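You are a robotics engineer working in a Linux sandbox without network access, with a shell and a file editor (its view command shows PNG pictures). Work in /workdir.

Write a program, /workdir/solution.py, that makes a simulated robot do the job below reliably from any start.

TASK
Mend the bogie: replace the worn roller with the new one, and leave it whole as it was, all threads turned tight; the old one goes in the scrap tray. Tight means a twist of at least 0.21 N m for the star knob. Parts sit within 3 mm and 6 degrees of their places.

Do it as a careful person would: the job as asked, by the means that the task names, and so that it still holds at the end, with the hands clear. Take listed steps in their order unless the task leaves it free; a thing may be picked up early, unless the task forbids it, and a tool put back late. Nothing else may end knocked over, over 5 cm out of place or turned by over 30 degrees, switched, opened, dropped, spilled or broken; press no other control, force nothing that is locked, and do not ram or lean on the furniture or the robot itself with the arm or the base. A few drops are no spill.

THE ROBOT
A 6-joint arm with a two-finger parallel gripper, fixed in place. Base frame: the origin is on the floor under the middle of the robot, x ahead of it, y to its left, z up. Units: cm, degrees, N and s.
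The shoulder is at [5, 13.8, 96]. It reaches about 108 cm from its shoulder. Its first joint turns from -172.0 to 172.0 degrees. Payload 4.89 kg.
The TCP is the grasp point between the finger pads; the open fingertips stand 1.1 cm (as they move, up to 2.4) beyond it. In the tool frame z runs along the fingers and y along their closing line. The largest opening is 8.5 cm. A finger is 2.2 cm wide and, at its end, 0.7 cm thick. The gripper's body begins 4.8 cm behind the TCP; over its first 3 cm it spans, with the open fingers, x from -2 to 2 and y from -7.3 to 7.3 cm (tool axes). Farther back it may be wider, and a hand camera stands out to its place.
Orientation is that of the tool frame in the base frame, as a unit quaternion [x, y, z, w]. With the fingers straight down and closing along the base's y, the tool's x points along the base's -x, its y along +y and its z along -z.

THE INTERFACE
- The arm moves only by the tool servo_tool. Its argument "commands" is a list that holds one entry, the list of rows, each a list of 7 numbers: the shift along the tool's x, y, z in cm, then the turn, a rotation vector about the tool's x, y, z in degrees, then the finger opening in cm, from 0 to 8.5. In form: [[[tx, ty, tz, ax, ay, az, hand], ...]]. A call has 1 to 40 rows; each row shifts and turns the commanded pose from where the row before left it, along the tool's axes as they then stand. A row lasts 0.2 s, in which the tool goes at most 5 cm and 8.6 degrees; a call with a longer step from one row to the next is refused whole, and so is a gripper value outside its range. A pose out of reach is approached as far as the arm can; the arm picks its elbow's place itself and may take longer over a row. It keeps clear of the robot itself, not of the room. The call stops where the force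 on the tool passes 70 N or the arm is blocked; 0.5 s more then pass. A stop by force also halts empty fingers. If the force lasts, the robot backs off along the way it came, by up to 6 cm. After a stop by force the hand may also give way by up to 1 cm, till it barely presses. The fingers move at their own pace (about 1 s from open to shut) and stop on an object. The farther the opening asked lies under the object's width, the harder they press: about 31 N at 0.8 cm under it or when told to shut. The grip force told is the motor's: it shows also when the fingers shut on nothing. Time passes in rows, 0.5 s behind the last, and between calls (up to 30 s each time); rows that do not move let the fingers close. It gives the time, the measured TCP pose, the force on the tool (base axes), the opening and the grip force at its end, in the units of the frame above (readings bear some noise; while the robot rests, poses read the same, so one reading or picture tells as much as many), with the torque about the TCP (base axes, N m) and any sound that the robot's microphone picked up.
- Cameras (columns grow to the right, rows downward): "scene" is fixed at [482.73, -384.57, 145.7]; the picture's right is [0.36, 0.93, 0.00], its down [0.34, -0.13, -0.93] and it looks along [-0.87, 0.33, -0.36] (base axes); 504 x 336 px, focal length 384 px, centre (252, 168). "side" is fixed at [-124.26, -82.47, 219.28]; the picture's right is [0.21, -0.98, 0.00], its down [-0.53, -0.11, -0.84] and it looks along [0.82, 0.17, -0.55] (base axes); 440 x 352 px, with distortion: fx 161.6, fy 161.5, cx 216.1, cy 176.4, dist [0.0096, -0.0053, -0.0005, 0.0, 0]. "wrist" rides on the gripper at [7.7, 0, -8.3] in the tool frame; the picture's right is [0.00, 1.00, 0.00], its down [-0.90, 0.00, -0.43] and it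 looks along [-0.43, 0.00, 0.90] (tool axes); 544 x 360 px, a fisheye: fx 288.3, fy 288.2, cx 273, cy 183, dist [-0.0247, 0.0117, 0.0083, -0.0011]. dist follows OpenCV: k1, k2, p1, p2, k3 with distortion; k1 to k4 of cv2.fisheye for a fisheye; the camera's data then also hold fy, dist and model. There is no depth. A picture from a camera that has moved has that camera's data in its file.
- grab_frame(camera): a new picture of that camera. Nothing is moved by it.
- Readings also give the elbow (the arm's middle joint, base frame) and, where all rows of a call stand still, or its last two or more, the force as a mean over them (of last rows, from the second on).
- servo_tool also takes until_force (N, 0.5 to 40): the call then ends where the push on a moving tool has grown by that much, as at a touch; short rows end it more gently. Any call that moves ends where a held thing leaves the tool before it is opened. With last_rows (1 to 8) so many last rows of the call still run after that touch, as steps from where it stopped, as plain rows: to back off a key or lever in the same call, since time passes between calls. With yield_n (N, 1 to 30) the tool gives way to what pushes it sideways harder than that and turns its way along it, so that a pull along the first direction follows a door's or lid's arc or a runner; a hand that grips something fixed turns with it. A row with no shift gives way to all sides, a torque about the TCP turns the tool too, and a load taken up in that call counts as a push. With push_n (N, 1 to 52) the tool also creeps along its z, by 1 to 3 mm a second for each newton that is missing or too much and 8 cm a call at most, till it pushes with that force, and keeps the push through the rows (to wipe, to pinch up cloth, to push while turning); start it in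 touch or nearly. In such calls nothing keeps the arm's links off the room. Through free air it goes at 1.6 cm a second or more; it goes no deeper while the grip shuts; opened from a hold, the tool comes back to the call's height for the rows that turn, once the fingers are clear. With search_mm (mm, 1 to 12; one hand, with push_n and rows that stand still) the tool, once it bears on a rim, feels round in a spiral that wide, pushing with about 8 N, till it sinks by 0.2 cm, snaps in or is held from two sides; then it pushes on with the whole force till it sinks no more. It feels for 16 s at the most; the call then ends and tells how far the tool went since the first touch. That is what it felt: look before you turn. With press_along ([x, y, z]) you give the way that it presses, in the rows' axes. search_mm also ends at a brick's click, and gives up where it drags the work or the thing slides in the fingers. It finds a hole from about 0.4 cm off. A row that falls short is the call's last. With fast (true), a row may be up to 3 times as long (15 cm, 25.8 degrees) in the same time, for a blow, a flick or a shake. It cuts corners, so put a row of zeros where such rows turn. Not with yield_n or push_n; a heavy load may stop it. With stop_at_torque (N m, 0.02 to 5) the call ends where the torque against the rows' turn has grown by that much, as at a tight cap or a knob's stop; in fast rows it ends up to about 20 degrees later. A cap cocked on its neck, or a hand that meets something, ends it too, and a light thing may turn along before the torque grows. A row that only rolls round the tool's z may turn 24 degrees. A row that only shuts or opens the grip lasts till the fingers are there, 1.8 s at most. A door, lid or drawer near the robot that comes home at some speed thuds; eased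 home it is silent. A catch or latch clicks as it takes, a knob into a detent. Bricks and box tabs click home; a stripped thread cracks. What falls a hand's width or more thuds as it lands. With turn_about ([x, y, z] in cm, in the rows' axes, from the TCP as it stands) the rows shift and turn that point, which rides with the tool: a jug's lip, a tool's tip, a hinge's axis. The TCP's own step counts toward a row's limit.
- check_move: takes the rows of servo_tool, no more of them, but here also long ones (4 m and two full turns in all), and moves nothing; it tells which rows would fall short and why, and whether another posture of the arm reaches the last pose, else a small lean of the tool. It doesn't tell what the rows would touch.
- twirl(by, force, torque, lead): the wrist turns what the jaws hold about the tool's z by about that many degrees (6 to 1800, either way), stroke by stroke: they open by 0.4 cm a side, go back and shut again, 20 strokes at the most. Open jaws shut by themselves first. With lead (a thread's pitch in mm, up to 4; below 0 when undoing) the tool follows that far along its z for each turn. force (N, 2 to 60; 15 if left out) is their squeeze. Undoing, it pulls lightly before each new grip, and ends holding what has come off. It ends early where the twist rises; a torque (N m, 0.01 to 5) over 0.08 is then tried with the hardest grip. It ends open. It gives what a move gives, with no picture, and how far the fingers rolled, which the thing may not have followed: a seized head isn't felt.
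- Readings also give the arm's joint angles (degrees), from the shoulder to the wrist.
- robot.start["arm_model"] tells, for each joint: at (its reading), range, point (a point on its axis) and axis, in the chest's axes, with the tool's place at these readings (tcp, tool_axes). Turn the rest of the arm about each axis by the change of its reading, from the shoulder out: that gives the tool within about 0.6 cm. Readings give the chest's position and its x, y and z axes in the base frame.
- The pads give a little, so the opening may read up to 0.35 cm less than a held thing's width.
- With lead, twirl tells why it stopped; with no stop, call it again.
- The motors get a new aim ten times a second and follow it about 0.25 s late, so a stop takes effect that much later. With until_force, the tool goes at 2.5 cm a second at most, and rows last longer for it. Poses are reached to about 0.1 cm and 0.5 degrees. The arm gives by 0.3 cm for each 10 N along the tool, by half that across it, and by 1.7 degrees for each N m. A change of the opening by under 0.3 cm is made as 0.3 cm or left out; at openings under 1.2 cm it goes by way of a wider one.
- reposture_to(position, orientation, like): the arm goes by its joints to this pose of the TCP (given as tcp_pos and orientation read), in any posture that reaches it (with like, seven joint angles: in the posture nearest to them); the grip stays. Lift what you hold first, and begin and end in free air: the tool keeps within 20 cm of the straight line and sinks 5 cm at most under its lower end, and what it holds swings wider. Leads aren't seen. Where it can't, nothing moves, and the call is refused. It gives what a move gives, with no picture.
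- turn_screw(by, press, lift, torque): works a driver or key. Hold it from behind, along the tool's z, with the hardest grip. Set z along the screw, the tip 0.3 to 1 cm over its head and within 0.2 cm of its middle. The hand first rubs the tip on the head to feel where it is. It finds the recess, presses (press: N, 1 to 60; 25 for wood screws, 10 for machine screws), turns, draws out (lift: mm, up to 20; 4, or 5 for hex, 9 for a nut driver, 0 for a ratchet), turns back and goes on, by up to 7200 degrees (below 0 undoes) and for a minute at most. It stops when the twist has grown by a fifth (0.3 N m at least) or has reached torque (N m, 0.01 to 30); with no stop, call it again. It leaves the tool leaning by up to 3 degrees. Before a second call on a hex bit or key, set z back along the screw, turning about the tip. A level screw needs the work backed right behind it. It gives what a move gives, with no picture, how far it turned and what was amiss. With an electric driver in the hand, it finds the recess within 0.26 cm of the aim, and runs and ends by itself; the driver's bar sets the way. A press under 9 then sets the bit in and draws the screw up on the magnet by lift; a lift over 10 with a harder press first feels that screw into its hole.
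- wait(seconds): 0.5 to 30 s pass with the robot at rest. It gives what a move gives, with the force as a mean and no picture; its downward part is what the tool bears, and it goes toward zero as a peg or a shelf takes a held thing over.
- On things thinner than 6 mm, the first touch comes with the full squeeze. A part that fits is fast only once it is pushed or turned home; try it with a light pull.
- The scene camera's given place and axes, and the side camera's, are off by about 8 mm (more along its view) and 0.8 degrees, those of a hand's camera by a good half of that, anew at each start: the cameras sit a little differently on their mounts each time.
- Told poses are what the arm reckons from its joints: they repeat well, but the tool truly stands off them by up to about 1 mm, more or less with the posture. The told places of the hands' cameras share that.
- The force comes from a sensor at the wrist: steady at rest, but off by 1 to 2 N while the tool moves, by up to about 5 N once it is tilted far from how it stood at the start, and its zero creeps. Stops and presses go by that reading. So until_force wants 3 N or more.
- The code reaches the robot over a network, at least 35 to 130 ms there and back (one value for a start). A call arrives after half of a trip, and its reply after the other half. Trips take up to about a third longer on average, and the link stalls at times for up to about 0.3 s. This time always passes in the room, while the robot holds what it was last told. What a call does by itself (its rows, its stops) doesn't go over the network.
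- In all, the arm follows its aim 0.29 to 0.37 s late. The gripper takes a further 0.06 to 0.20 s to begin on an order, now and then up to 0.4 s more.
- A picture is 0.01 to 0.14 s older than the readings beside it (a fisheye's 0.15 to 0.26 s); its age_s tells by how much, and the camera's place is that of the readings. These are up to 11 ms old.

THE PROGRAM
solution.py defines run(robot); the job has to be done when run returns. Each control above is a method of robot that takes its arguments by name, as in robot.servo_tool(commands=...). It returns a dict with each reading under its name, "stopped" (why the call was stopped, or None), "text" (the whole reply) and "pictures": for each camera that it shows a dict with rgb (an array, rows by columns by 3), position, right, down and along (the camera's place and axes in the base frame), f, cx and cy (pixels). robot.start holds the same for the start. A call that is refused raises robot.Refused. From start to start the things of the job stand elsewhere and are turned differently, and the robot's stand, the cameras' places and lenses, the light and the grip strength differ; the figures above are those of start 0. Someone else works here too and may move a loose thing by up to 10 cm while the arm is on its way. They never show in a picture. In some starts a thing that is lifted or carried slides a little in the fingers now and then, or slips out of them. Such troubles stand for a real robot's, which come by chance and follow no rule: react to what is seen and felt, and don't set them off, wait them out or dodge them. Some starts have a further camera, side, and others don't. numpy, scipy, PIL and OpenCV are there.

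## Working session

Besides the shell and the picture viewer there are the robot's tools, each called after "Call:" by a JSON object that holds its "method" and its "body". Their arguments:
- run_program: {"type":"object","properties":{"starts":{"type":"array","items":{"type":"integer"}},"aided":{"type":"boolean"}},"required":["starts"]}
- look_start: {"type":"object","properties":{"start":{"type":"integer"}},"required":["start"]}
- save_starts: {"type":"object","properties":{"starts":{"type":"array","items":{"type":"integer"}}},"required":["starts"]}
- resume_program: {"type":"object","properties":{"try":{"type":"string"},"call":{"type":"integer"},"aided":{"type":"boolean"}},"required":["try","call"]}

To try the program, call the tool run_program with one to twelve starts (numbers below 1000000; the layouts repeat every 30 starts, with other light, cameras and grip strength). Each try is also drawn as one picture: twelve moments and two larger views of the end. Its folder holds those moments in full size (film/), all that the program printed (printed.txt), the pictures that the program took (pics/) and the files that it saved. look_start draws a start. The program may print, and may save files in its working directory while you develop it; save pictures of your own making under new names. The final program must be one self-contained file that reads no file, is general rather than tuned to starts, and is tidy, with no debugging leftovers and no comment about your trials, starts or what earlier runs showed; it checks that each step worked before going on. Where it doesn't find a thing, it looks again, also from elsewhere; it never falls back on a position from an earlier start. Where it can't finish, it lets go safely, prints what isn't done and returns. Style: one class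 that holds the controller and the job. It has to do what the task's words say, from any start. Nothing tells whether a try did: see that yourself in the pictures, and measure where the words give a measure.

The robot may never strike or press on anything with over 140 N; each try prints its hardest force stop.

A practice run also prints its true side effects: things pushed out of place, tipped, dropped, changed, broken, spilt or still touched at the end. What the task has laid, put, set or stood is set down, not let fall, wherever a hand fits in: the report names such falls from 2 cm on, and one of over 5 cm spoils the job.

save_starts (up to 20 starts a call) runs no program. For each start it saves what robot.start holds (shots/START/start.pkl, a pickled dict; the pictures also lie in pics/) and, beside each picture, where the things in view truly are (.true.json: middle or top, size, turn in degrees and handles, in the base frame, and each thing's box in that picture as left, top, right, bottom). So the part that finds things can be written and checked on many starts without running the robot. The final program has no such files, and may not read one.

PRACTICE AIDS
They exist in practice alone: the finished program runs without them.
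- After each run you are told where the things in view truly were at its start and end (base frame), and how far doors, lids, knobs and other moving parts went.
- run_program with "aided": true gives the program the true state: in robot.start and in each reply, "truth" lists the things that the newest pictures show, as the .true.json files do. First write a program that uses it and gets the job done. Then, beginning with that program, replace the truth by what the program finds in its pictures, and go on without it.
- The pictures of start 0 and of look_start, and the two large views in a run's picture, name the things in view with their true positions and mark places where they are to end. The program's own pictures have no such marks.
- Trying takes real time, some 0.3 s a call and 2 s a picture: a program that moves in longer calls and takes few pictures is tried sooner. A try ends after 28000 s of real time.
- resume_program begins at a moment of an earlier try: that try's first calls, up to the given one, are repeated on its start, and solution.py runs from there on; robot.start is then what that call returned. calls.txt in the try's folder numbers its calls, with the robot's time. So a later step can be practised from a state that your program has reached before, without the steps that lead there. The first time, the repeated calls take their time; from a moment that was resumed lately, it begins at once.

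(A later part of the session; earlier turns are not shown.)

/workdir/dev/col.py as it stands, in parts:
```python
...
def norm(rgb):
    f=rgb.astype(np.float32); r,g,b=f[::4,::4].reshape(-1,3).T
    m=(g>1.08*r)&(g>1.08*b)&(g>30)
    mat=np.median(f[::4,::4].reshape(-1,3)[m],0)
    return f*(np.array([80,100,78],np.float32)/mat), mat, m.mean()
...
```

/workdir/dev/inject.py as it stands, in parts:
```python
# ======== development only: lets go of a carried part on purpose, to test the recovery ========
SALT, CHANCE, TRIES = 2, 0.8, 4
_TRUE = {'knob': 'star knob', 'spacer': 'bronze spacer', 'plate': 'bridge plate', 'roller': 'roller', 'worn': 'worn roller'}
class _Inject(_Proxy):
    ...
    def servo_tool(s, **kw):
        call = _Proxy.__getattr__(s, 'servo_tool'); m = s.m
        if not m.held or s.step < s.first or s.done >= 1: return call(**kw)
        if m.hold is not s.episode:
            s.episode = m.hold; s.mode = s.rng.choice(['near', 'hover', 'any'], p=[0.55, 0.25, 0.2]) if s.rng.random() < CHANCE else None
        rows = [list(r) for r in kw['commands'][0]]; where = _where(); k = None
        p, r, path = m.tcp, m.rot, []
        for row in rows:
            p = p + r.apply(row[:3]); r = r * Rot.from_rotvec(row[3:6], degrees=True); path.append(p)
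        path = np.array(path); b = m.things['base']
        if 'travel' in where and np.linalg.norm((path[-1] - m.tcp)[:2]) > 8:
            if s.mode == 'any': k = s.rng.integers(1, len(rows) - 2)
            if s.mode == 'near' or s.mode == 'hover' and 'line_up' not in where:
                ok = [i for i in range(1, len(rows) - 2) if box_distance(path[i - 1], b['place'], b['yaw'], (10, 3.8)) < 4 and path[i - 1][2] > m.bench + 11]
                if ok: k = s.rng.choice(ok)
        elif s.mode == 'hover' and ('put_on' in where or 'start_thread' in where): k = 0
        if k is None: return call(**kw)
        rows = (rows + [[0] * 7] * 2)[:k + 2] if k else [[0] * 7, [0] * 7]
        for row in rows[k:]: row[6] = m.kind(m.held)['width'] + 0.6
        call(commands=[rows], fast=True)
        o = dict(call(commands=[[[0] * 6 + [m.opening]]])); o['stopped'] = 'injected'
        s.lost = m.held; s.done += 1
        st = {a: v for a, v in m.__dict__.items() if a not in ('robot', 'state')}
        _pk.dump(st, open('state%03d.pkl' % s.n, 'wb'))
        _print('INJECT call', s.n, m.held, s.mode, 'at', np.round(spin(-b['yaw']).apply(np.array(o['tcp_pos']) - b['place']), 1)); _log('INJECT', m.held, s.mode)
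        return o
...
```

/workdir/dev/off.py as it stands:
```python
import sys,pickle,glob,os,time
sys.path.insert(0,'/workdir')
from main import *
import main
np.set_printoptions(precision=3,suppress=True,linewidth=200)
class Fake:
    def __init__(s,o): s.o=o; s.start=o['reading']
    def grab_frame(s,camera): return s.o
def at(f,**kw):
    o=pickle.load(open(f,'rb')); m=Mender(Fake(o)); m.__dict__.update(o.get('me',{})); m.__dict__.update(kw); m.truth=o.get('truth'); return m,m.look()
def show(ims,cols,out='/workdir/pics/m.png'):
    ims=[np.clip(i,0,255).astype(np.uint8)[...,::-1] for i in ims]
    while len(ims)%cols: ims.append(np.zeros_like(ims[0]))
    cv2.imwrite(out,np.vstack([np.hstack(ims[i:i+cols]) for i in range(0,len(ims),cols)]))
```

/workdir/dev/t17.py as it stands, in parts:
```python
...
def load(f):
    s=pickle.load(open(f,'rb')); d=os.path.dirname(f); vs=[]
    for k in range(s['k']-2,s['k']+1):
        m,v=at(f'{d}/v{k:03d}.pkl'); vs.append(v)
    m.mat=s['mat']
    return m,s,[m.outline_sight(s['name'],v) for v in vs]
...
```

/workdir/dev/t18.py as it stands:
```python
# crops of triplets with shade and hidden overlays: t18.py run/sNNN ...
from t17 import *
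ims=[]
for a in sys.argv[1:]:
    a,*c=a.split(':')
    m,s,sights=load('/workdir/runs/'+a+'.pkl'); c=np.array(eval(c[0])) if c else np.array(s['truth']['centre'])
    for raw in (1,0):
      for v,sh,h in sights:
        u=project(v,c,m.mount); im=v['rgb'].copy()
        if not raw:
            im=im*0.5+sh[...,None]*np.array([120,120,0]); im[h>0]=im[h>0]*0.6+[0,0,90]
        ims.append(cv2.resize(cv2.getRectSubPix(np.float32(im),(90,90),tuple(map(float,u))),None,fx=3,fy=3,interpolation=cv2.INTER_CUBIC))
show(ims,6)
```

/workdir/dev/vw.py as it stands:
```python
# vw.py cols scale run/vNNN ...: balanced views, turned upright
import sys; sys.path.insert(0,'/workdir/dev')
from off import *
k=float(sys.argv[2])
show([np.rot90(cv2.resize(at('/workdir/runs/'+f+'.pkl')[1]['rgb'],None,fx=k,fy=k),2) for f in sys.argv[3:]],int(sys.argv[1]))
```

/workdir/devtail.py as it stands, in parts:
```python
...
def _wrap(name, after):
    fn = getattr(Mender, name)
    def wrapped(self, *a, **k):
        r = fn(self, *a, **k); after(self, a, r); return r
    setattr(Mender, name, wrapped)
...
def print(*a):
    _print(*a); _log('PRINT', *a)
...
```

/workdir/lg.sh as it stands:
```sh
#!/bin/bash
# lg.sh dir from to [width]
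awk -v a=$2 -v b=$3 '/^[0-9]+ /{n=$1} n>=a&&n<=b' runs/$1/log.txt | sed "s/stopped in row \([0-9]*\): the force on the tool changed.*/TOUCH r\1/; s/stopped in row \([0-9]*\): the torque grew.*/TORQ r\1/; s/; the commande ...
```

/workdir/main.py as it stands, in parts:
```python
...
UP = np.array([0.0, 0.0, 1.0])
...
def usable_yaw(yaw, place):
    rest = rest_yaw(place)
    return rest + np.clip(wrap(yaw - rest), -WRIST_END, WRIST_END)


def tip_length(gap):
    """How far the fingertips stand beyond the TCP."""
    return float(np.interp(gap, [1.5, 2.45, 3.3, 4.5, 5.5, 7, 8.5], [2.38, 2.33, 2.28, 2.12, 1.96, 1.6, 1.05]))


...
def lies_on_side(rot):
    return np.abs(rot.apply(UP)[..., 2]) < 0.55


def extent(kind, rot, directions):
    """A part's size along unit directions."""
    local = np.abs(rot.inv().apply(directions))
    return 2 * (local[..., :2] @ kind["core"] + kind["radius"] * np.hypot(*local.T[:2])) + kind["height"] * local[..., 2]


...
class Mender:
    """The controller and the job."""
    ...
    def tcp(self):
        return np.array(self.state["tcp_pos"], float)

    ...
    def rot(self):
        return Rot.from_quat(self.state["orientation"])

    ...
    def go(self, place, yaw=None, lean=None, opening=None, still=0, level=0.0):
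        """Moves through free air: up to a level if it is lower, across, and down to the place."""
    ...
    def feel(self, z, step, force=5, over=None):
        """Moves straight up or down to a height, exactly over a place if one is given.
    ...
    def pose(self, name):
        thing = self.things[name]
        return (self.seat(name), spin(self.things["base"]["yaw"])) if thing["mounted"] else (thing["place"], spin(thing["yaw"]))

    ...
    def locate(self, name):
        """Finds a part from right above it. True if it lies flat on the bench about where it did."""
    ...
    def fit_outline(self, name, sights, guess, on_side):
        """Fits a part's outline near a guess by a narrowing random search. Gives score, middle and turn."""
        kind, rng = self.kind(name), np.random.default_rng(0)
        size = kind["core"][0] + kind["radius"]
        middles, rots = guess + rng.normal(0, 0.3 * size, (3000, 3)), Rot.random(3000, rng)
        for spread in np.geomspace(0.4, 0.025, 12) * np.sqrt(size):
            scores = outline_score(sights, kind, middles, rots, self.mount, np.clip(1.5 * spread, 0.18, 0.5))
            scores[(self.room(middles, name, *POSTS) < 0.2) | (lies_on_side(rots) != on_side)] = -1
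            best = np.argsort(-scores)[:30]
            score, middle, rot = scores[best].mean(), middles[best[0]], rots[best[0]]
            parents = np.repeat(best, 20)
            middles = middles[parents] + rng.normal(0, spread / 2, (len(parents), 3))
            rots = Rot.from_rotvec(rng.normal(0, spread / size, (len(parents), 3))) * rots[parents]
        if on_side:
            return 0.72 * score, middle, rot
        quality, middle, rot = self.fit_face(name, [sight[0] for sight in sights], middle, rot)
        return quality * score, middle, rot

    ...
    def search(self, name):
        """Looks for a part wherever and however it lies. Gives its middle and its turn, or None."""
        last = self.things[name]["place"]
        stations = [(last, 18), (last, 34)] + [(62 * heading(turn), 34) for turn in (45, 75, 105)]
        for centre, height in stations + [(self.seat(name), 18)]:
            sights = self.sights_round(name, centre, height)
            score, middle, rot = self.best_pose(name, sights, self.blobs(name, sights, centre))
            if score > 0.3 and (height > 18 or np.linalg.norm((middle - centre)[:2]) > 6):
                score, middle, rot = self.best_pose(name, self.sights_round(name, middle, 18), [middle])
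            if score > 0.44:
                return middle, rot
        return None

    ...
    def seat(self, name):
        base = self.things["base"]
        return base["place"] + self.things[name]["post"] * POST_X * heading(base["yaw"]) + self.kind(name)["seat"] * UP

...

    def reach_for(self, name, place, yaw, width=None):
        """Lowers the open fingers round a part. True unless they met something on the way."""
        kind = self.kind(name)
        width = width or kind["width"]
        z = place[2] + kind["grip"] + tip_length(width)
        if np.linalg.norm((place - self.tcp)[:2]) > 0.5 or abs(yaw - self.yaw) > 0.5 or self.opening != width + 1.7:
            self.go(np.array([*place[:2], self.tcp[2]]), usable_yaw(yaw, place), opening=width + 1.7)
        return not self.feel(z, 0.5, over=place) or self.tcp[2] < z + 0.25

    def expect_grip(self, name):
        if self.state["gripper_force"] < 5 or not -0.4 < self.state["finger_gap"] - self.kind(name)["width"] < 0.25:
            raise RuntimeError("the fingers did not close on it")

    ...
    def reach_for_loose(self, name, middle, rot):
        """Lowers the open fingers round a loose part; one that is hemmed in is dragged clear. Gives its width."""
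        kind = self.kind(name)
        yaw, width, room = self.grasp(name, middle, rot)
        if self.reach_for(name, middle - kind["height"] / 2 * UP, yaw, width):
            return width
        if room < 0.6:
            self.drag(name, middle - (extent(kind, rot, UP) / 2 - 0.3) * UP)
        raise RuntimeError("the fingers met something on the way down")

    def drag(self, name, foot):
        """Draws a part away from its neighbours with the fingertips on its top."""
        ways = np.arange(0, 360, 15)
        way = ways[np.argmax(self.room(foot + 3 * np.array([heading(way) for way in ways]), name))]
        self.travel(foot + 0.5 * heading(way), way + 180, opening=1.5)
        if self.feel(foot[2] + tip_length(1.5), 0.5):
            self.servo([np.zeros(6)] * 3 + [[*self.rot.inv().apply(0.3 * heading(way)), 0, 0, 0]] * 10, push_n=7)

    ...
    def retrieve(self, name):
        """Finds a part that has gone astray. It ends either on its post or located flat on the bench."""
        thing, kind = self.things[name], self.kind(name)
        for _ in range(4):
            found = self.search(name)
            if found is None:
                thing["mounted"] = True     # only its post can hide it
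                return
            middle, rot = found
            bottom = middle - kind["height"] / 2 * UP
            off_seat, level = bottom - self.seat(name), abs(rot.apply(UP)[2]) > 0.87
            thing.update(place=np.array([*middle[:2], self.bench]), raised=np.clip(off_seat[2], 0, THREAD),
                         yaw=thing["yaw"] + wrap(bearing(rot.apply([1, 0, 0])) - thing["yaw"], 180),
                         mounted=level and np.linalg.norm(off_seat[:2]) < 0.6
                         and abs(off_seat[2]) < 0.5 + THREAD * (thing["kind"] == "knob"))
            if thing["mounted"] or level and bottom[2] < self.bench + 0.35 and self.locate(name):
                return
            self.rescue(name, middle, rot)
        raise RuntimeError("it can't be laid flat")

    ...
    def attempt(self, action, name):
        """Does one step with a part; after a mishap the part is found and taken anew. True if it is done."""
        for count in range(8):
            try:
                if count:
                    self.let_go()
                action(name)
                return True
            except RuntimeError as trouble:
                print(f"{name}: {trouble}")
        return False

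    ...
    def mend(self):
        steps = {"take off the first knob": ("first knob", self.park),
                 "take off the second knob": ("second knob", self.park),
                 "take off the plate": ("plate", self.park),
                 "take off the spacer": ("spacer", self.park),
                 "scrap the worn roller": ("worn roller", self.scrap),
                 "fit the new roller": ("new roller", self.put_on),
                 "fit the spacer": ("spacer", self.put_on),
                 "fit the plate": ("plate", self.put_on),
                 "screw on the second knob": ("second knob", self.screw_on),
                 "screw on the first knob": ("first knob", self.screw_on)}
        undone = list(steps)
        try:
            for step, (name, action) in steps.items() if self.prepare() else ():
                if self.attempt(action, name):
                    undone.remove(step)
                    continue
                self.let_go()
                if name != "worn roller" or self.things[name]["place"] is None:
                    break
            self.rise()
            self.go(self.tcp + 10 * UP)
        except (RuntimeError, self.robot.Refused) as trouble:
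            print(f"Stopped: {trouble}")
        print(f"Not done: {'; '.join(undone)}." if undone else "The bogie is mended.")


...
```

```bash
cd /workdir; python3 - <<'E'
s=open('main.py').read()
s=s.replace("return np.abs(rot.apply(UP)[..., 2]) < 0.55","return np.abs(rot.apply(UP)[..., 2]) < 0.45")
s=s.replace("return 0.72 * score, middle, rot","return 0.7 * score, middle, rot").replace("if score > 0.44:","if score > 0.42:")
a=s.index('    def reach_for(self'); b=s.index('    def expect_grip')
s=s[:a]+'''    def reach_for(self, name, place, yaw, width=None, leeway=0.25):
        """Lowers the open fingers round a part. True unless they met something more than leeway early."""
        kind = self.kind(name)
        width = width or kind["width"]
        z = place[2] + kind["grip"] + tip_length(width)
        if np.linalg.norm((place - self.tcp)[:2]) > 0.5 or abs(yaw - self.yaw) > 0.5 or self.opening != width + 1.7:
            self.go(np.array([*place[:2], self.tcp[2]]), usable_yaw(yaw, place), opening=width + 1.7)
        return not self.feel(z, 0.5, over=place) or self.tcp[2] < z + leeway

'''+s[b:]
s=s.replace('''        if self.reach_for(name, middle - kind["height"] / 2 * UP, yaw, width):
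            return width
        if room < 0.6:
            self.drag(name, middle - (extent(kind, rot, UP) / 2 - 0.3) * UP)
''','''        half = extent(kind, rot, UP) / 2
        depth = min(half, 1.6)
        if self.reach_for(name, middle - depth * UP, yaw, width, max(depth - kind["height"] / 2, 0.25)):
            return width
        if room < 0.6:
            self.drag(name, middle - (half - 0.3) * UP)
''')
s=s.replace('''off_seat, level = bottom - self.seat(name), abs(rot.apply(UP)[2]) > 0.87''','''off_seat, level = bottom - self.seat(name), rot.apply(UP)[2] > 0.98''')
s=s.replace('''if thing["mounted"] or level and bottom[2] < self.bench + 0.35 and self.locate(name):''','''if thing["mounted"] or level and bottom[2] < self.bench + 0.25 and self.locate(name):''')
s=s.replace('''            except RuntimeError as trouble:
                print(f"{name}: {trouble}")''','''            except (RuntimeError, self.robot.Refused) as trouble:
                print(f"{name}: {trouble}")''')
open('main.py','w').write(s)
E
cat > dev/collect.py <<'E'


# ======== development only: logs the real search against the truth ========
def _truth(self, name, ks):
    others = [self.pose(o)[0] + self.kind(o)['height'] / 2 * UP for o in self.things if o != name and self.things[o]['kind'] == self.things[name]['kind']]
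    for k in ks:
        for t in _pk.load(open('v%03d.pkl' % k, 'rb'))['truth'] or []:
            if t['name'] == _TRUE[self.things[name]['kind']] and all(np.linalg.norm(o - t['centre']) > 1 for o in others): return t
_sights_round = Mender.sights_round
def sights_round(self, name, centre, height):
    sights = _sights_round(self, name, centre, height); k = self.robot.k
    self.robot.t = _truth(self, name, (k - 2, k - 1, k))
    _pk.dump(dict(name=name, centre=centre, height=height, k=k, mat=self.mat, truth=self.robot.t), open('s%03d.pkl' % k, 'wb'))
    if self.robot.t and self.robot.t['centre'][2] < 70: _print('   on the floor'); raise SystemExit
    return sights
Mender.sights_round = sights_round
def _tell(self, a, r):
    t = self.robot.t
    _print('   s%d %.2f' % (self.robot.k, r[0]), t and 'e%.1f t%.0f/%d z%.1f' % (np.linalg.norm(r[1] - t['centre']), np.degrees(np.arccos(min(1, abs(r[2].apply(UP)[2])))), t['tilt'], t['centre'][2] - self.bench))
_wrap('best_pose', _tell)
for _n in ('rescue', 'drag', 'roll_over'):
    def _mk(n, fn):
        def wrapped(self, *a): _print('   ' + n, self.robot.n); return fn(self, *a)
        return wrapped
    setattr(Mender, _n, _mk(_n, getattr(Mender, _n)))
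_p0 = _print
def _print(*a):
    if not (a and str(a[0]).startswith(('   lies', 'INJECT')) ) and 'turned with' not in str(a[0]) and not ('slipped' in str(a[0]) and _print.__dict__.pop('inj', 0)): _p0(*a)
    elif str(a[0]).startswith('INJECT'): _p0('I', *a[1:4]); _print.inj = 1
E
sed -i 's/SALT, CHANCE, TRIES = 2, 0.8, 4/SALT, CHANCE, TRIES = 3, 0.8, 6/' dev/inject.py
python3 - <<'E'
s=open('/workdir/dev/inject.py').read()
# stop the injected move soon after the release, as a real slip does
s=s.replace("rows = (rows + [[0] * 7] * 2)[:k + 2] if k","rows = (rows + [[0] * 7] * 2)[:k + 1] + [[0] * 7] if k")
open('/workdir/dev/inject.py','w').write(s)
E
cat main.py devtail.py dev/inject.py dev/collect.py > solution.py; python3 -c "import ast;ast.parse(open('solution.py').read())"
```

```text
(no output)
```

Call:
{"method": "run_program", "body": {"starts": [92,93,94,95,96,97,98,99], "aided": true}}

```text
start 92: the program ran to its end; ended at 1178 s after 481 calls; force stops 0; side effects: none; picture: runs/022_start92/film.png
truly, at the start (base frame, cm): bogie base middle [46.6, 68.2, 78.1], turned 32.0 degrees; roller middle [42.7, 65.8, 77.8], turned 32.0 degrees; roller middle [22.7, 70.4, 75.5], turned 70.0 degrees; bridge plate middle [46.6, 68.2, 80.9], turned 32.0 degrees; star knob middle [42.7, 65.8, 82.1], turned 32.0 degrees; star knob middle [50.5, 70.7, 82.1], turned 32.0 degrees; worn roller middle [50.5, 70.7, 77.8], turned 32.0 degrees
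truly, at the end (base frame, cm): bogie base middle [46.4, 68.7, 78.1], turned 33.0 degrees; bronze spacer middle [42.5, 66.2, 79.8], turned 32.0 degrees; roller middle [42.5, 66.2, 77.8], turned 32.0 degrees; bronze spacer middle [50.2, 71.2, 79.8], turned -124.0 degrees; roller middle [50.2, 71.1, 77.8], turned -124.0 degrees; bridge plate middle [47.3, 67.8, 81.1], turned 33.0 degrees; star knob middle [53.8, 56.2, 74.8], turned 136.0 degrees; star knob middle [46.5, 51.3, 74.8], turned -40.0 degrees; worn roller middle [68.4, 70.8, 75.9], turned -93.0 degrees; scrap tray middle [70.0, 72.2, 75.6], turned 3.0 degrees; leaflet middle [34.2, 97.0, 87.3], turned -6.0 degrees
I 75 second knob hover
   s21 0.56 e0.2 t6/180 z0.7
   s24 0.61 e0.1 t2/180 z0.7
I 130 spacer hover
   s39 0.57 e0.2 t84/90 z1.1
   s42 0.59 e0.2 t87/90 z1.1
   rescue 152
spacer: the fingers met something on the way down
   s50 0.64 e0.2 t88/90 z1.1
   rescue 173
   roll_over 180
   s54 0.84 e0.1 t1/180 z0.4
I 241 spacer hover
I 263 plate near
plate: the fingers did not close on it
   s77 0.31 e10.6 t82/66 z7.0
   s80 0.27 e8.6 t77/66 z7.0
   s83 0.29 e5.1 t64/66 z7.0
   s86 0.27 e5.7 t88/66 z7.0
   s89 0.27 e8.2 t88/66 z7.0
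   s92 0.23 e31.8 t41/66 z7.0
   s95 0.32 e10.8 t79/66 z7.0
   s98 0.22 e11.3 t76/66 z7.0
plate: the fingers did not close on it
   s102 0.30 e10.2 t83/66 z7.0
   s105 0.27 e5.1 t64/66 z7.0
   s108 0.26 e1.0 t50/66 z7.0
   s111 0.26 e9.2 t80/66 z7.0
   s114 0.23 e31.7 t42/66 z7.0
   s117 0.31 e10.6 t81/66 z7.0
   s120 0.20 e9.2 t71/66 z7.0
plate: the fingers did not close on it
   s124 0.32 e10.4 t82/66 z7.0
   s127 0.23 e7.4 t74/66 z7.0
   s130 0.27 e5.4 t64/66 z7.0
   s133 0.29 e5.8 t86/66 z7.0
   s136 0.30 e5.0 t50/66 z7.0
   s139 0.22 e30.7 t51/66 z7.0
   s142 0.31 e10.8 t80/66 z7.0
   s145 0.26 e8.4 t81/66 z7.0
plate: the fingers did not close on it
   s149 0.30 e5.6 t84/66 z7.0
   s152 0.25 e5.1 t84/66 z7.0
   s155 0.28 e5.1 t84/66 z7.0
   s158 0.32 e5.3 t79/66 z7.0
   s161 0.30 e1.0 t61/66 z7.0
   s164 0.22 e30.4 t50/66 z7.0
   s167 0.43 e9.2 t86/66 z7.0
   s170 0.24 e8.1 t83/66 z7.0
plate: the fingers did not close on it
gave up
sim 1178.2 real 2047

start 93: the program ran to its end; ended at 1245 s after 571 calls; force stops 0; side effects: none; picture: runs/022_start93/film.png
truly, at the start (base frame, cm): bogie base middle [41.6, 64.3, 78.1], turned 14.0 degrees; roller middle [37.2, 63.2, 77.8], turned 14.0 degrees; roller middle [20.4, 50.9, 75.5], turned 9.0 degrees; bridge plate middle [41.6, 64.3, 80.9], turned 14.0 degrees; star knob middle [37.2, 63.2, 82.1], turned 14.0 degrees; star knob middle [46.1, 65.4, 82.1], turned 14.0 degrees; worn roller middle [46.1, 65.4, 77.8], turned 14.0 degrees; scrap top [65.0, 57.2, 74.4], turned 3.0 degrees
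truly, at the end (base frame, cm): bogie base middle [41.6, 64.3, 78.1], turned 14.0 degrees; roller middle [37.2, 63.2, 77.8], turned 14.0 degrees; roller middle [46.1, 65.5, 77.8], turned -78.0 degrees; bridge plate middle [41.6, 64.4, 80.9], turned 14.0 degrees; star knob middle [46.6, 51.4, 74.8], turned 131.0 degrees; star knob middle [43.6, 59.0, 75.6], turned 87.0 degrees; worn roller middle [64.9, 57.1, 75.9], turned -90.0 degrees; scrap top [65.0, 57.2, 74.4], turned 3.0 degrees; scrap tray middle [65.0, 57.2, 75.6], turned 3.0 degrees; leaflet middle [28.1, 86.5, 87.3], turned -13.0 degrees; work gloves middle [85.0, 84.9, 75.3], turned -14.0 degrees
I 101 spacer near
I 125 worn roller near
   s32 0.91 e0.1 t2/0 z3.7
I 162 new roller near
   s44 0.77 e0.1 t1/0 z1.4
   s47 0.80 e0.1 t1/0 z1.4
I 215 plate hover
   s68 0.33 e0.5 t82/90 z1.5
   s71 0.37 e0.2 t89/90 z1.5
   s74 0.28 e0.4 t78/90 z1.5
   s77 0.28 e0.4 t82/90 z1.5
   s80 0.23 e0.4 t65/90 z1.5
   s83 0.18 e80.1 t80/90 z1.5
   s86 0.33 e0.4 t79/90 z1.5
   s89 0.34 e0.2 t90/90 z1.5
second knob: the fingers did not close on it
   s93 0.33 e0.4 t77/90 z1.5
   s96 0.36 e0.2 t85/90 z1.5
   s99 0.29 e0.3 t82/90 z1.5
   s102 0.28 e0.4 t80/90 z1.5
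   s105 0.25 e0.5 t70/90 z1.5
   s108 0.14 e51.0 t63/90 z1.5
   s111 0.33 e0.4 t77/90 z1.5
   s114 0.35 e0.2 t89/90 z1.5
second knob: the fingers did not close on it
   s118 0.35 e0.4 t78/90 z1.5
   s121 0.35 e0.3 t84/90 z1.5
   s124 0.28 e0.4 t84/90 z1.5
   s127 0.27 e0.4 t81/90 z1.5
   s130 0.24 e0.4 t76/90 z1.5
   s133 0.20 e79.8 t88/90 z1.5
   s136 0.33 e0.2 t86/90 z1.5
   s139 0.36 e0.3 t82/90 z1.5
second knob: the fingers did not close on it
   s143 0.34 e0.4 t81/90 z1.5
   s146 0.32 e0.3 t80/90 z1.5
   s149 0.28 e22.5 t74/90 z1.5
   s152 0.27 e0.4 t81/90 z1.5
   s155 0.27 e0.4 t63/90 z1.5
   s158 0.16 e49.1 t63/90 z1.5
   s161 0.34 e0.3 t78/90 z1.5
   s164 0.35 e0.2 t88/90 z1.5
second knob: the fingers did not close on it
   s168 0.32 e0.5 t81/90 z1.5
   s171 0.35 e0.2 t87/90 z1.5
   s174 0.28 e0.4 t82/90 z1.5
   s177 0.28 e0.4 t77/90 z1.5
   s180 0.26 e0.3 t69/90 z1.5
   s183 0.15 e52.8 t63/90 z1.5
   s186 0.34 e0.4 t78/90 z1.5
   s189 0.35 e0.2 t83/90 z1.5
second knob: the fingers did not close on it
   s193 0.35 e0.5 t82/90 z1.5
   s196 0.35 e0.2 t87/90 z1.5
   s199 0.31 e0.4 t83/90 z1.5
   s202 0.34 e0.3 t88/90 z1.5
   s205 0.28 e0.3 t80/90 z1.5
   s208 0.24 e0.7 t65/90 z1.5
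   s211 0.15 e49.0 t63/90 z1.5
   s214 0.33 e0.4 t78/90 z1.5
   s217 0.35 e0.2 t89/90 z1.5
second knob: the fingers did not close on it
gave up
sim 1245.2 real 2119

start 94: the program ran to its end; ended at 771 s after 367 calls; force stops 0; side effects: none; picture: runs/022_start94/film.png
truly, at the start (base frame, cm): bogie base middle [33.6, 44.1, 78.1], turned -29.0 degrees; roller middle [29.6, 46.3, 77.8], turned -29.0 degrees; roller middle [19.5, 60.5, 75.5], turned -134.0 degrees; bridge plate middle [33.6, 44.1, 80.9], turned -29.0 degrees; star knob middle [29.6, 46.3, 82.1], turned -29.0 degrees; star knob middle [37.6, 41.8, 82.1], turned -29.0 degrees; worn roller middle [37.6, 41.8, 77.8], turned -29.0 degrees; scrap top [60.0, 57.2, 74.4], turned 3.0 degrees
truly, at the end (base frame, cm): bogie base middle [33.8, 44.4, 78.1], turned -24.0 degrees; roller middle [29.6, 46.2, 77.8], turned -24.0 degrees; roller middle [38.0, 42.5, 77.8], turned 146.0 degrees; bridge plate middle [33.8, 44.4, 80.9], turned -24.0 degrees; star knob middle [29.6, 46.2, 82.1], turned -96.0 degrees; star knob middle [38.0, 42.5, 82.1], turned -75.0 degrees; worn roller middle [60.0, 57.0, 75.9], turned -91.0 degrees; scrap top [60.0, 57.2, 74.4], turned 3.0 degrees; scrap tray middle [60.0, 57.2, 75.6], turned 3.0 degrees; leaflet middle [26.5, 86.4, 87.3], turned 8.0 degrees
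I 47 first knob near
I 93 second knob hover
I 132 spacer any
I 170 new roller near
new roller: it has shifted in the fingers
I 210 spacer hover
I 232 plate near
second knob: the fingers did not close on it
   s63 0.65 e0.1 t3/180 z0.7
   s66 0.65 e0.1 t2/180 z0.7
I 272 second knob near
   roll_over 289
second knob: it was upside down
The bogie is mended.
sim 770.6 real 1448

start 95: the program ran to its end; ended at 1227 s after 554 calls; force stops 0; side effects: none; picture: runs/022_start95/film.png
truly, at the start (base frame, cm): bogie base middle [18.7, 50.2, 78.1], turned -7.0 degrees; roller middle [14.1, 50.8, 77.8], turned -7.0 degrees; roller middle [0.8, 53.7, 75.5], turned 170.0 degrees; bridge plate middle [18.7, 50.2, 80.9], turned -7.0 degrees; star knob middle [14.1, 50.8, 82.1], turned -7.0 degrees; star knob middle [23.2, 49.7, 82.1], turned -7.0 degrees; worn roller middle [23.2, 49.7, 77.8], turned -7.0 degrees; scrap top [55.0, 57.2, 74.4], turned 3.0 degrees; scrap tray middle [55.0, 57.2, 75.6], turned 3.0 degrees
truly, at the end (base frame, cm): bogie base middle [18.7, 50.1, 78.1], turned -7.0 degrees; roller middle [14.2, 50.7, 77.8], turned -8.0 degrees; roller middle [23.3, 49.6, 77.8], turned 117.0 degrees; bridge plate middle [18.7, 50.2, 80.9], turned -7.0 degrees; star knob middle [14.2, 50.7, 82.1], turned 72.0 degrees; star knob middle [23.3, 49.6, 82.1], turned -124.0 degrees; worn roller middle [54.9, 57.1, 75.9], turned -95.0 degrees; scrap top [55.0, 57.2, 74.4], turned 3.0 degrees; leaflet middle [29.9, 85.4, 87.3], turned -12.0 degrees
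second knob: it slipped out of the fingers
   s21 0.73 e0.1 t25/19 z1.0
   s24 0.73 e0.1 t18/19 z1.0
   rescue 96
second knob: the fingers met something on the way down
second knob: the fingers met something on the way down
   s31 0.27 e22.3 t72/0 z0.8
   s34 0.29 e23.8 t74/0 z0.8
   s37 0.22 e29.8 t69/0 z0.8
   s40 0.54 e0.3 t12/0 z0.8
   s43 0.72 e0.1 t1/0 z0.8
second knob: the fingers met something on the way down
   s48 0.75 e0.1 t1/0 z0.8
I 200 worn roller hover
I 224 new roller near
new roller: the fingers did not close on it
   s68 0.57 e0.2 t88/90 z2.8
   s71 0.63 e0.2 t89/90 z2.8
   rescue 244
   roll_over 251
   s75 0.82 e0.1 t1/180 z1.5
I 293 spacer hover
I 317 plate hover
I 338 second knob near
second knob: the fingers did not close on it
   s101 0.71 e0.1 t4/180 z0.8
   s104 0.74 e0.1 t2/180 z0.8
   roll_over 371
second knob: it was upside down
I 427 first knob near
first knob: the fingers did not close on it
   s117 0.60 e0.1 t7/180 z0.8
   s120 0.66 e0.1 t3/180 z0.8
   roll_over 475
first knob: it was upside down
   roll_over 506
first knob: it was upside down
The bogie is mended.
sim 1227.2 real 2045

start 96: the program ran to its end; ended at 740 s after 320 calls; force stops 0; side effects: none; picture: runs/022_start96/film.png
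truly, at the start (base frame, cm): bogie base middle [18.9, 67.5, 78.1], turned 27.0 degrees; roller middle [14.8, 65.5, 77.8], turned 27.0 degrees; roller middle [36.5, 65.7, 75.5], turned 140.0 degrees; bridge plate middle [18.9, 67.5, 80.9], turned 27.0 degrees; star knob middle [14.8, 65.5, 82.1], turned 27.0 degrees; star knob middle [23.0, 69.6, 82.1], turned 27.0 degrees; worn roller middle [23.0, 69.6, 77.8], turned 27.0 degrees; scrap top [60.0, 67.2, 74.4], turned 3.0 degrees
truly, at the end (base frame, cm): bogie base middle [18.9, 67.4, 78.1], turned 27.0 degrees; roller middle [14.8, 65.4, 77.8], turned 27.0 degrees; roller middle [23.0, 69.5, 77.8], turned -65.0 degrees; bridge plate middle [18.9, 67.4, 80.9], turned 27.0 degrees; star knob middle [14.8, 65.3, 82.1], turned -42.0 degrees; star knob middle [23.0, 69.5, 82.1], turned 171.0 degrees; leaflet middle [41.7, 89.8, 87.3], turned 3.0 degrees
I 88 plate any
I 113 spacer any
spacer: the fingers did not close on it
   s30 0.82 e0.1 t1/0 z0.5
   s33 0.84 e0.1 t1/0 z0.5
I 175 new roller hover
I 196 spacer near
I 218 plate near
plate: it has shifted in the fingers
I 255 second knob near
The bogie is mended.
sim 740.3 real 1333

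start 97: the program ran to its end; ended at 819 s after 338 calls; force stops 0; side effects: none; picture: runs/022_start97/film.png
truly, at the start (base frame, cm): bogie base middle [40.8, 55.4, 78.1], turned -49.0 degrees; roller middle [37.7, 58.8, 77.8], turned -49.0 degrees; roller middle [19.7, 63.3, 75.5], turned 128.0 degrees; bridge plate middle [40.8, 55.4, 80.9], turned -49.0 degrees; star knob middle [37.7, 58.8, 82.1], turned -49.0 degrees; star knob middle [43.8, 51.9, 82.1], turned -49.0 degrees; worn roller middle [43.8, 51.9, 77.8], turned -49.0 degrees; scrap top [60.0, 62.2, 74.4], turned 3.0 degrees; scrap tray middle [60.0, 62.2, 75.6], turned 3.0 degrees
truly, at the end (base frame, cm): bogie base middle [40.9, 55.3, 78.1], turned -49.0 degrees; roller middle [37.9, 58.8, 77.8], turned -49.0 degrees; roller middle [19.7, 63.3, 75.5], turned 128.0 degrees; bridge plate middle [40.9, 55.3, 80.9], turned -49.0 degrees; star knob middle [30.9, 45.3, 74.8], turned 72.0 degrees; worn roller middle [43.9, 51.8, 77.8], turned -49.0 degrees; scrap top [60.0, 62.2, 74.4], turned 3.0 degrees; scrap tray middle [60.0, 62.2, 75.6], turned 3.0 degrees; leaflet middle [26.0, 91.3, 87.3], turned -9.0 degrees
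I 75 second knob near
   s21 0.32 e8.7 t69/90 z2.6
   s24 0.25 e3.5 t83/90 z2.6
   s27 0.24 e2.3 t73/90 z2.6
   s30 0.23 e7.5 t83/90 z2.6
   s33 0.20 e53.7 t63/90 z2.6
   s36 0.32 e21.9 t63/90 z2.6
   s39 0.26 e22.8 t71/90 z2.6
second knob: the fingers did not close on it
   s44 0.30 e8.5 t70/90 z2.6
   s47 0.23 e1.2 t64/90 z2.6
   s50 0.23 e1.5 t90/90 z2.6
   s53 0.27 e1.0 t74/90 z2.6
   s56 0.18 e53.7 t64/90 z2.6
   s59 0.32 e21.0 t64/90 z2.6
   s62 0.26 e21.2 t70/90 z2.6
second knob: the fingers did not close on it
   s67 0.31 e8.7 t70/90 z2.6
   s70 0.23 e1.5 t70/90 z2.6
   s73 0.21 e3.2 t77/90 z2.6
   s76 0.26 e0.7 t83/90 z2.6
   s79 0.17 e45.5 t89/90 z2.6
   s82 0.32 e21.9 t66/90 z2.6
   s85 0.25 e22.5 t72/90 z2.6
second knob: the fingers did not close on it
   s90 0.32 e8.6 t70/90 z2.6
   s93 0.24 e1.1 t69/90 z2.6
   s96 0.23 e2.6 t71/90 z2.6
   s99 0.22 e1.9 t71/90 z2.6
   s102 0.21 e42.5 t64/90 z2.6
   s105 0.32 e22.4 t66/90 z2.6
   s108 0.26 e22.6 t71/90 z2.6
second knob: the fingers did not close on it
   s113 0.30 e8.7 t71/90 z2.6
   s116 0.23 e1.9 t75/90 z2.6
   s119 0.24 e2.6 t72/90 z2.6
   s122 0.23 e7.6 t81/90 z2.6
   s125 0.21 e42.5 t77/90 z2.6
   s128 0.32 e22.1 t66/90 z2.6
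   s131 0.25 e22.4 t72/90 z2.6
second knob: the fingers did not close on it
gave up
sim 818.7 real 1497

start 98: the program ran to its end; ended at 959 s after 413 calls; force stops 0; side effects: gu high1 on the floor; picture: runs/022_start98/film.png
truly, at the start (base frame, cm): bogie base middle [3.7, 72.3, 78.1], turned -39.0 degrees; roller middle [0.2, 75.2, 77.8], turned -39.0 degrees; roller middle [46.5, 59.2, 75.5], turned 173.0 degrees; bridge plate middle [3.7, 72.3, 80.9], turned -39.0 degrees; star knob middle [0.2, 75.2, 82.1], turned -39.0 degrees; star knob middle [7.3, 69.3, 82.1], turned -39.0 degrees; worn roller middle [7.3, 69.3, 77.8], turned -39.0 degrees; scrap top [60.0, 72.2, 74.4], turned 3.0 degrees
truly, at the end (base frame, cm): bogie base middle [3.7, 72.3, 78.1], turned -39.0 degrees; bronze spacer middle [0.2, 75.2, 79.8], turned -39.0 degrees; roller middle [0.2, 75.2, 77.8], turned -39.0 degrees; roller middle [7.3, 69.4, 77.8], turned -97.0 degrees; bridge plate middle [5.8, 52.3, 74.4], turned -39.0 degrees; star knob middle [-7.3, 60.9, 74.8], turned 164.0 degrees; star knob middle [16.8, 79.3, 74.8], turned 79.0 degrees; worn roller middle [58.8, 70.7, 75.9], turned -78.0 degrees; scrap top [60.0, 72.2, 74.4], turned 3.0 degrees; leaflet middle [28.2, 100.2, 87.3], turned -6.0 degrees; oil can middle [-20.0, 104.7, 83.3], turned 15.0 degrees
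spacer: it slipped out of the fingers
I 128 worn roller near
I 165 spacer near
spacer: the fingers did not close on it
   s43 0.41 None
   s46 0.36 None
   s49 0.37 None
   s52 0.39 None
   s55 0.16 None
   s58 0.27 None
   s61 0.25 None
   s64 0.42 None
   s67 0.36 None
spacer: the fingers did not close on it
   s71 0.42 None
   s74 0.38 None
   s77 0.38 None
   s80 0.37 None
   s83 0.16 None
   s86 0.29 None
   s89 0.28 None
   s92 0.42 None
   s95 0.36 None
spacer: the fingers did not close on it
   s99 0.43 None
   s102 0.35 None
   s105 0.38 None
   s108 0.35 None
   s111 0.14 None
   s114 0.27 None
   s117 0.24 None
   s120 0.41 None
   s123 0.37 None
spacer: the fingers did not close on it
   s127 0.41 None
   s130 0.36 None
   s133 0.40 None
   s136 0.34 None
   s139 0.15 None
   s142 0.28 None
   s145 0.19 None
   s148 0.42 None
   s151 0.37 None
spacer: the fingers did not close on it
gave up
sim 958.5 real 1669

start 99: the program ran to its end; ended at 1039 s after 462 calls; force stops 0; side effects: none; picture: runs/022_start99/film.png
truly, at the start (base frame, cm): bogie base middle [34.8, 62.0, 78.1], turned 5.0 degrees; roller middle [30.2, 61.7, 77.8], turned 5.0 degrees; roller middle [2.3, 68.6, 75.5], turned 35.0 degrees; bridge plate middle [34.8, 62.0, 80.9], turned 5.0 degrees; star knob middle [30.2, 61.7, 82.1], turned 5.0 degrees; star knob middle [39.4, 62.4, 82.1], turned 5.0 degrees; worn roller middle [39.4, 62.4, 77.8], turned 5.0 degrees
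truly, at the end (base frame, cm): bogie base middle [35.1, 62.0, 78.1], turned 5.0 degrees; roller middle [30.5, 61.6, 77.8], turned 5.0 degrees; roller middle [39.7, 62.4, 77.8], turned 177.0 degrees; bridge plate middle [35.2, 62.0, 80.9], turned 5.0 degrees; star knob middle [30.5, 61.7, 82.1], turned 35.0 degrees; star knob middle [39.7, 62.4, 82.1], turned -120.0 degrees; worn roller middle [60.1, 67.1, 75.9], turned -90.0 degrees; scrap top [60.0, 67.2, 74.4], turned 3.0 degrees; leaflet middle [28.2, 96.7, 87.3], turned 10.0 degrees; scrap tray middle [60.0, 67.2, 75.6], turned 3.0 degrees
I 47 first knob any
I 86 second knob hover
I 125 spacer near
I 165 new roller hover
I 189 spacer hover
I 211 plate any
I 234 second knob near
   s63 0.67 e0.1 t4/180 z0.7
   s66 0.69 e0.1 t2/180 z0.7
   roll_over 267
second knob: it was upside down
I 321 first knob near
first knob: the fingers did not close on it
   s79 0.38 e0.4 t85/63 z8.8
   s82 0.33 e0.3 t72/63 z8.8
   s85 0.39 e0.4 t88/63 z8.8
   s88 0.36 e0.5 t75/63 z8.8
   s91 0.39 e0.4 t87/63 z8.8
   s94 0.31 e0.3 t76/63 z8.8
   s97 0.38 e0.4 t89/63 z8.8
   s100 0.26 e72.2 t87/63 z8.8
   s103 0.38 e0.4 t83/63 z8.8
first knob: the fingers did not close on it
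   s107 0.56 e0.1 t1/180 z0.7
   s110 0.70 e0.1 t3/180 z0.7
   roll_over 415
first knob: it was upside down
The bogie is mended.
sim 1039.2 real 1765
```

```bash
cd /workdir/dev; python3 t18.py 022_start93/s071 022_start97/s021 022_start99/s079 022_start92/s021 022_start92/s077
```

```text
(no output)
```

View /workdir/pics/m.png

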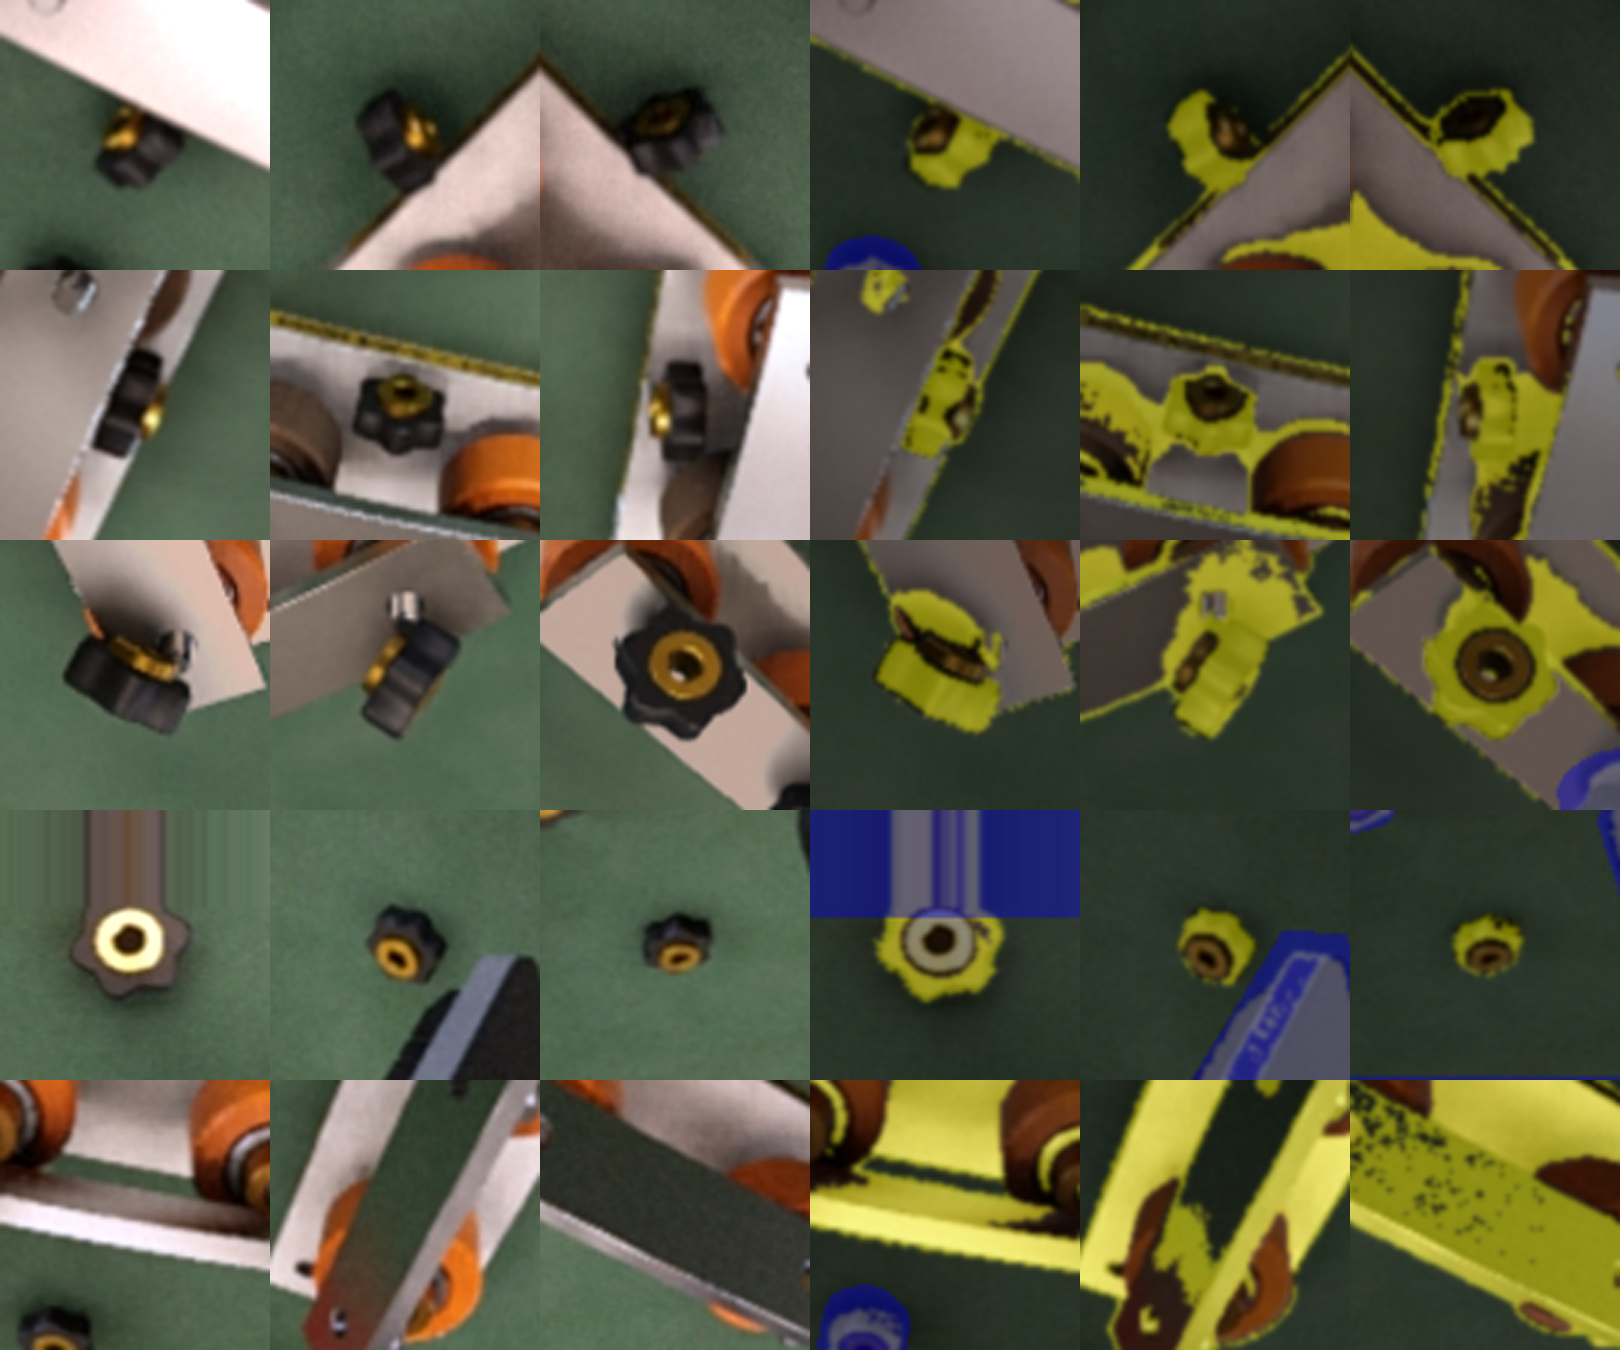

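```bash
cd /workdir; f() { ./lg.sh $1 $2 $3 170 | grep -v "PIC\|sights_round\|fit \|let_go" | sed 's/.*truth.*\(star knob[^;]*; star knob[^;]*\|star knob[^;]*\).*/   \1/' | grep -v truth; }; f 022_start95 72 112; python3 dev/vw.py 4 0.75 022_start95/v018 022_start95/v024 022_start95/v025 022_start95/v026 022_start95/v027 022_start95/v028 022_start95/v043 022_start95/v045
```

```text
72 t 184.7 feel<threaded<unscrew<park {uf: 5} p [23.14,49.67,85.28] tilt [-0.1,-0.0] j6 -165.3 F [-0.7,-0.3,-0.5] Tz -0.01 gap 3.16 gf 40.1  
   star knob [23.2,
      hold [-0.005,0.04,2.63] seen [-0.117,0.04,1.166]
74 t 186.5 go<travel<lower<park  p [26.8,60.31,86.63] tilt [0.2,0.0] j6 -145.0 F [-0.7,0.0,0.1] Tz -0.03 gap 2.32 gf 0.0 stopped in row 5: the held thing left the tool
PRINT second knob: it slipped out of the fingers
77 t 190.4 go<travel<over_free_place<park  p [13.57,64.81,89.03] tilt [-0.2,0.2] j6 -101.6 F [-0.2,0.2,0.4] Tz -0.01 gap 3.84 gf 0.0  
   star knob [18
79 t 192.9 go<travel<locate<park  p [26.91,60.33,89.03] tilt [0.1,0.1] j6 -114.3 F [-0.7,-0.2,0.0] Tz 0.0 gap 5.04 gf 0.0  
   star knob [37.3,
      spot second knob 0.59 [36.922,70.673,74.027] 0
81 t 194.8 go<travel<locate<park  p [26.8,60.31,89.03] tilt [-0.0,-0.2] j6 -113.8 F [-0.1,-0.4,0.8] Tz -0.01 gap 5.04 gf 0.0  
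   star knob [37.3,
      spot second knob 0.59 [37.022,70.673,74.027] 0
83 t 197.0 go<travel<locate<park  p [26.75,60.25,89.05] tilt [0.1,-0.2] j6 -164.0 F [-1.2,0.1,0.3] Tz -0.01 gap 5.04 gf 0.1  
   star knob [18
      spot second knob 0.49 [19.722,64.173,74.027] 0
   star knob [37.3,71.0,75.0] y-50 t19
   star knob [18.7,64.3,74.8] y122 t0
   star knob [18
      pose second knob 0.73 [37.23,71.07,75.06] tilt 25
   star knob [37.3,71.0,75.0] y-50 t19
   star knob [37.3,71.0,75.0] y-50 t19
   star knob [37.3,71.0,75.0] y-50 t19
      pose second knob 0.73 [37.18,71.0,75.04] tilt 18
97 t 220.3 go<travel<over_free_place<rescue  p [30.45,62.24,88.99] tilt [0.3,-0.1] j6 -105.3 F [-0.8,-1.4,0.1] Tz -0.04 gap 8.53 gf 0.0  
   star knob [37.3,71.0,75.0] y-50 t19
99 t 222.9 go<travel<rescue<retrieve  p [37.15,70.96,89.0] tilt [-0.4,-0.2] j6 -8.0 F [-0.5,-0.8,0.0] Tz -0.02 gap 8.53 gf 0.0  
100 t 224.9 go<reach_for<reach_for_loose<rescue  p [37.18,71.03,88.99] tilt [-0.1,0.1] j6 -8.0 F [-1.1,-0.3,-0.2] Tz -0.01 gap 5.04 gf 0.1  
101 t 231.2 feel<reach_for<reach_for_loose<rescue {uf: 5} p [37.22,71.01,77.06] tilt [-0.1,0.1] j6 -8.1 F [-0.5,0.1,-0.2] Tz -0.02 gap 5.04 gf 0.0 TOUCH r27
PRINT second knob: the fingers met something on the way down
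104 t 236.1 go<travel<over_free_place<park  p [30.59,62.76,89.03] tilt [-0.2,0.4] j6 -116.4 F [-0.4,-0.2,-0.1] Tz 0.0 gap 6.52 gf 0.0  
   star knob [37.3,71.2,74.9] y-51 t11
106 t 238.8 go<travel<locate<park  p [37.17,70.97,88.97] tilt [0.1,-0.4] j6 -84.0 F [-0.5,0.2,-0.2] Tz 0.0 gap 5.04 gf 0.0  
   star knob [37.3,71.2,74.9] y-51 t11
      spot second knob 0.86 [37.181,71.0,74.027] 0
108 t 244.7 feel<reach_for<reach_for_loose<park {uf: 5} p [37.2,70.99,79.01] tilt [0.0,-0.3] j6 -84.0 F [0.2,0.1,0.0] Tz -0.01 gap 5.04 gf 0.0 TOUCH r24
PRINT second knob: the fingers met something on the way down
111 t 249.4 go<travel<over_free_place<park  p [30.55,62.85,89.07] tilt [0.1,0.1] j6 -115.6 F [0.5,0.4,-0.4] Tz 0.01 gap 6.52 gf 0.1  
   star knob [37.4,71.3,74.8] y-51 t0
```

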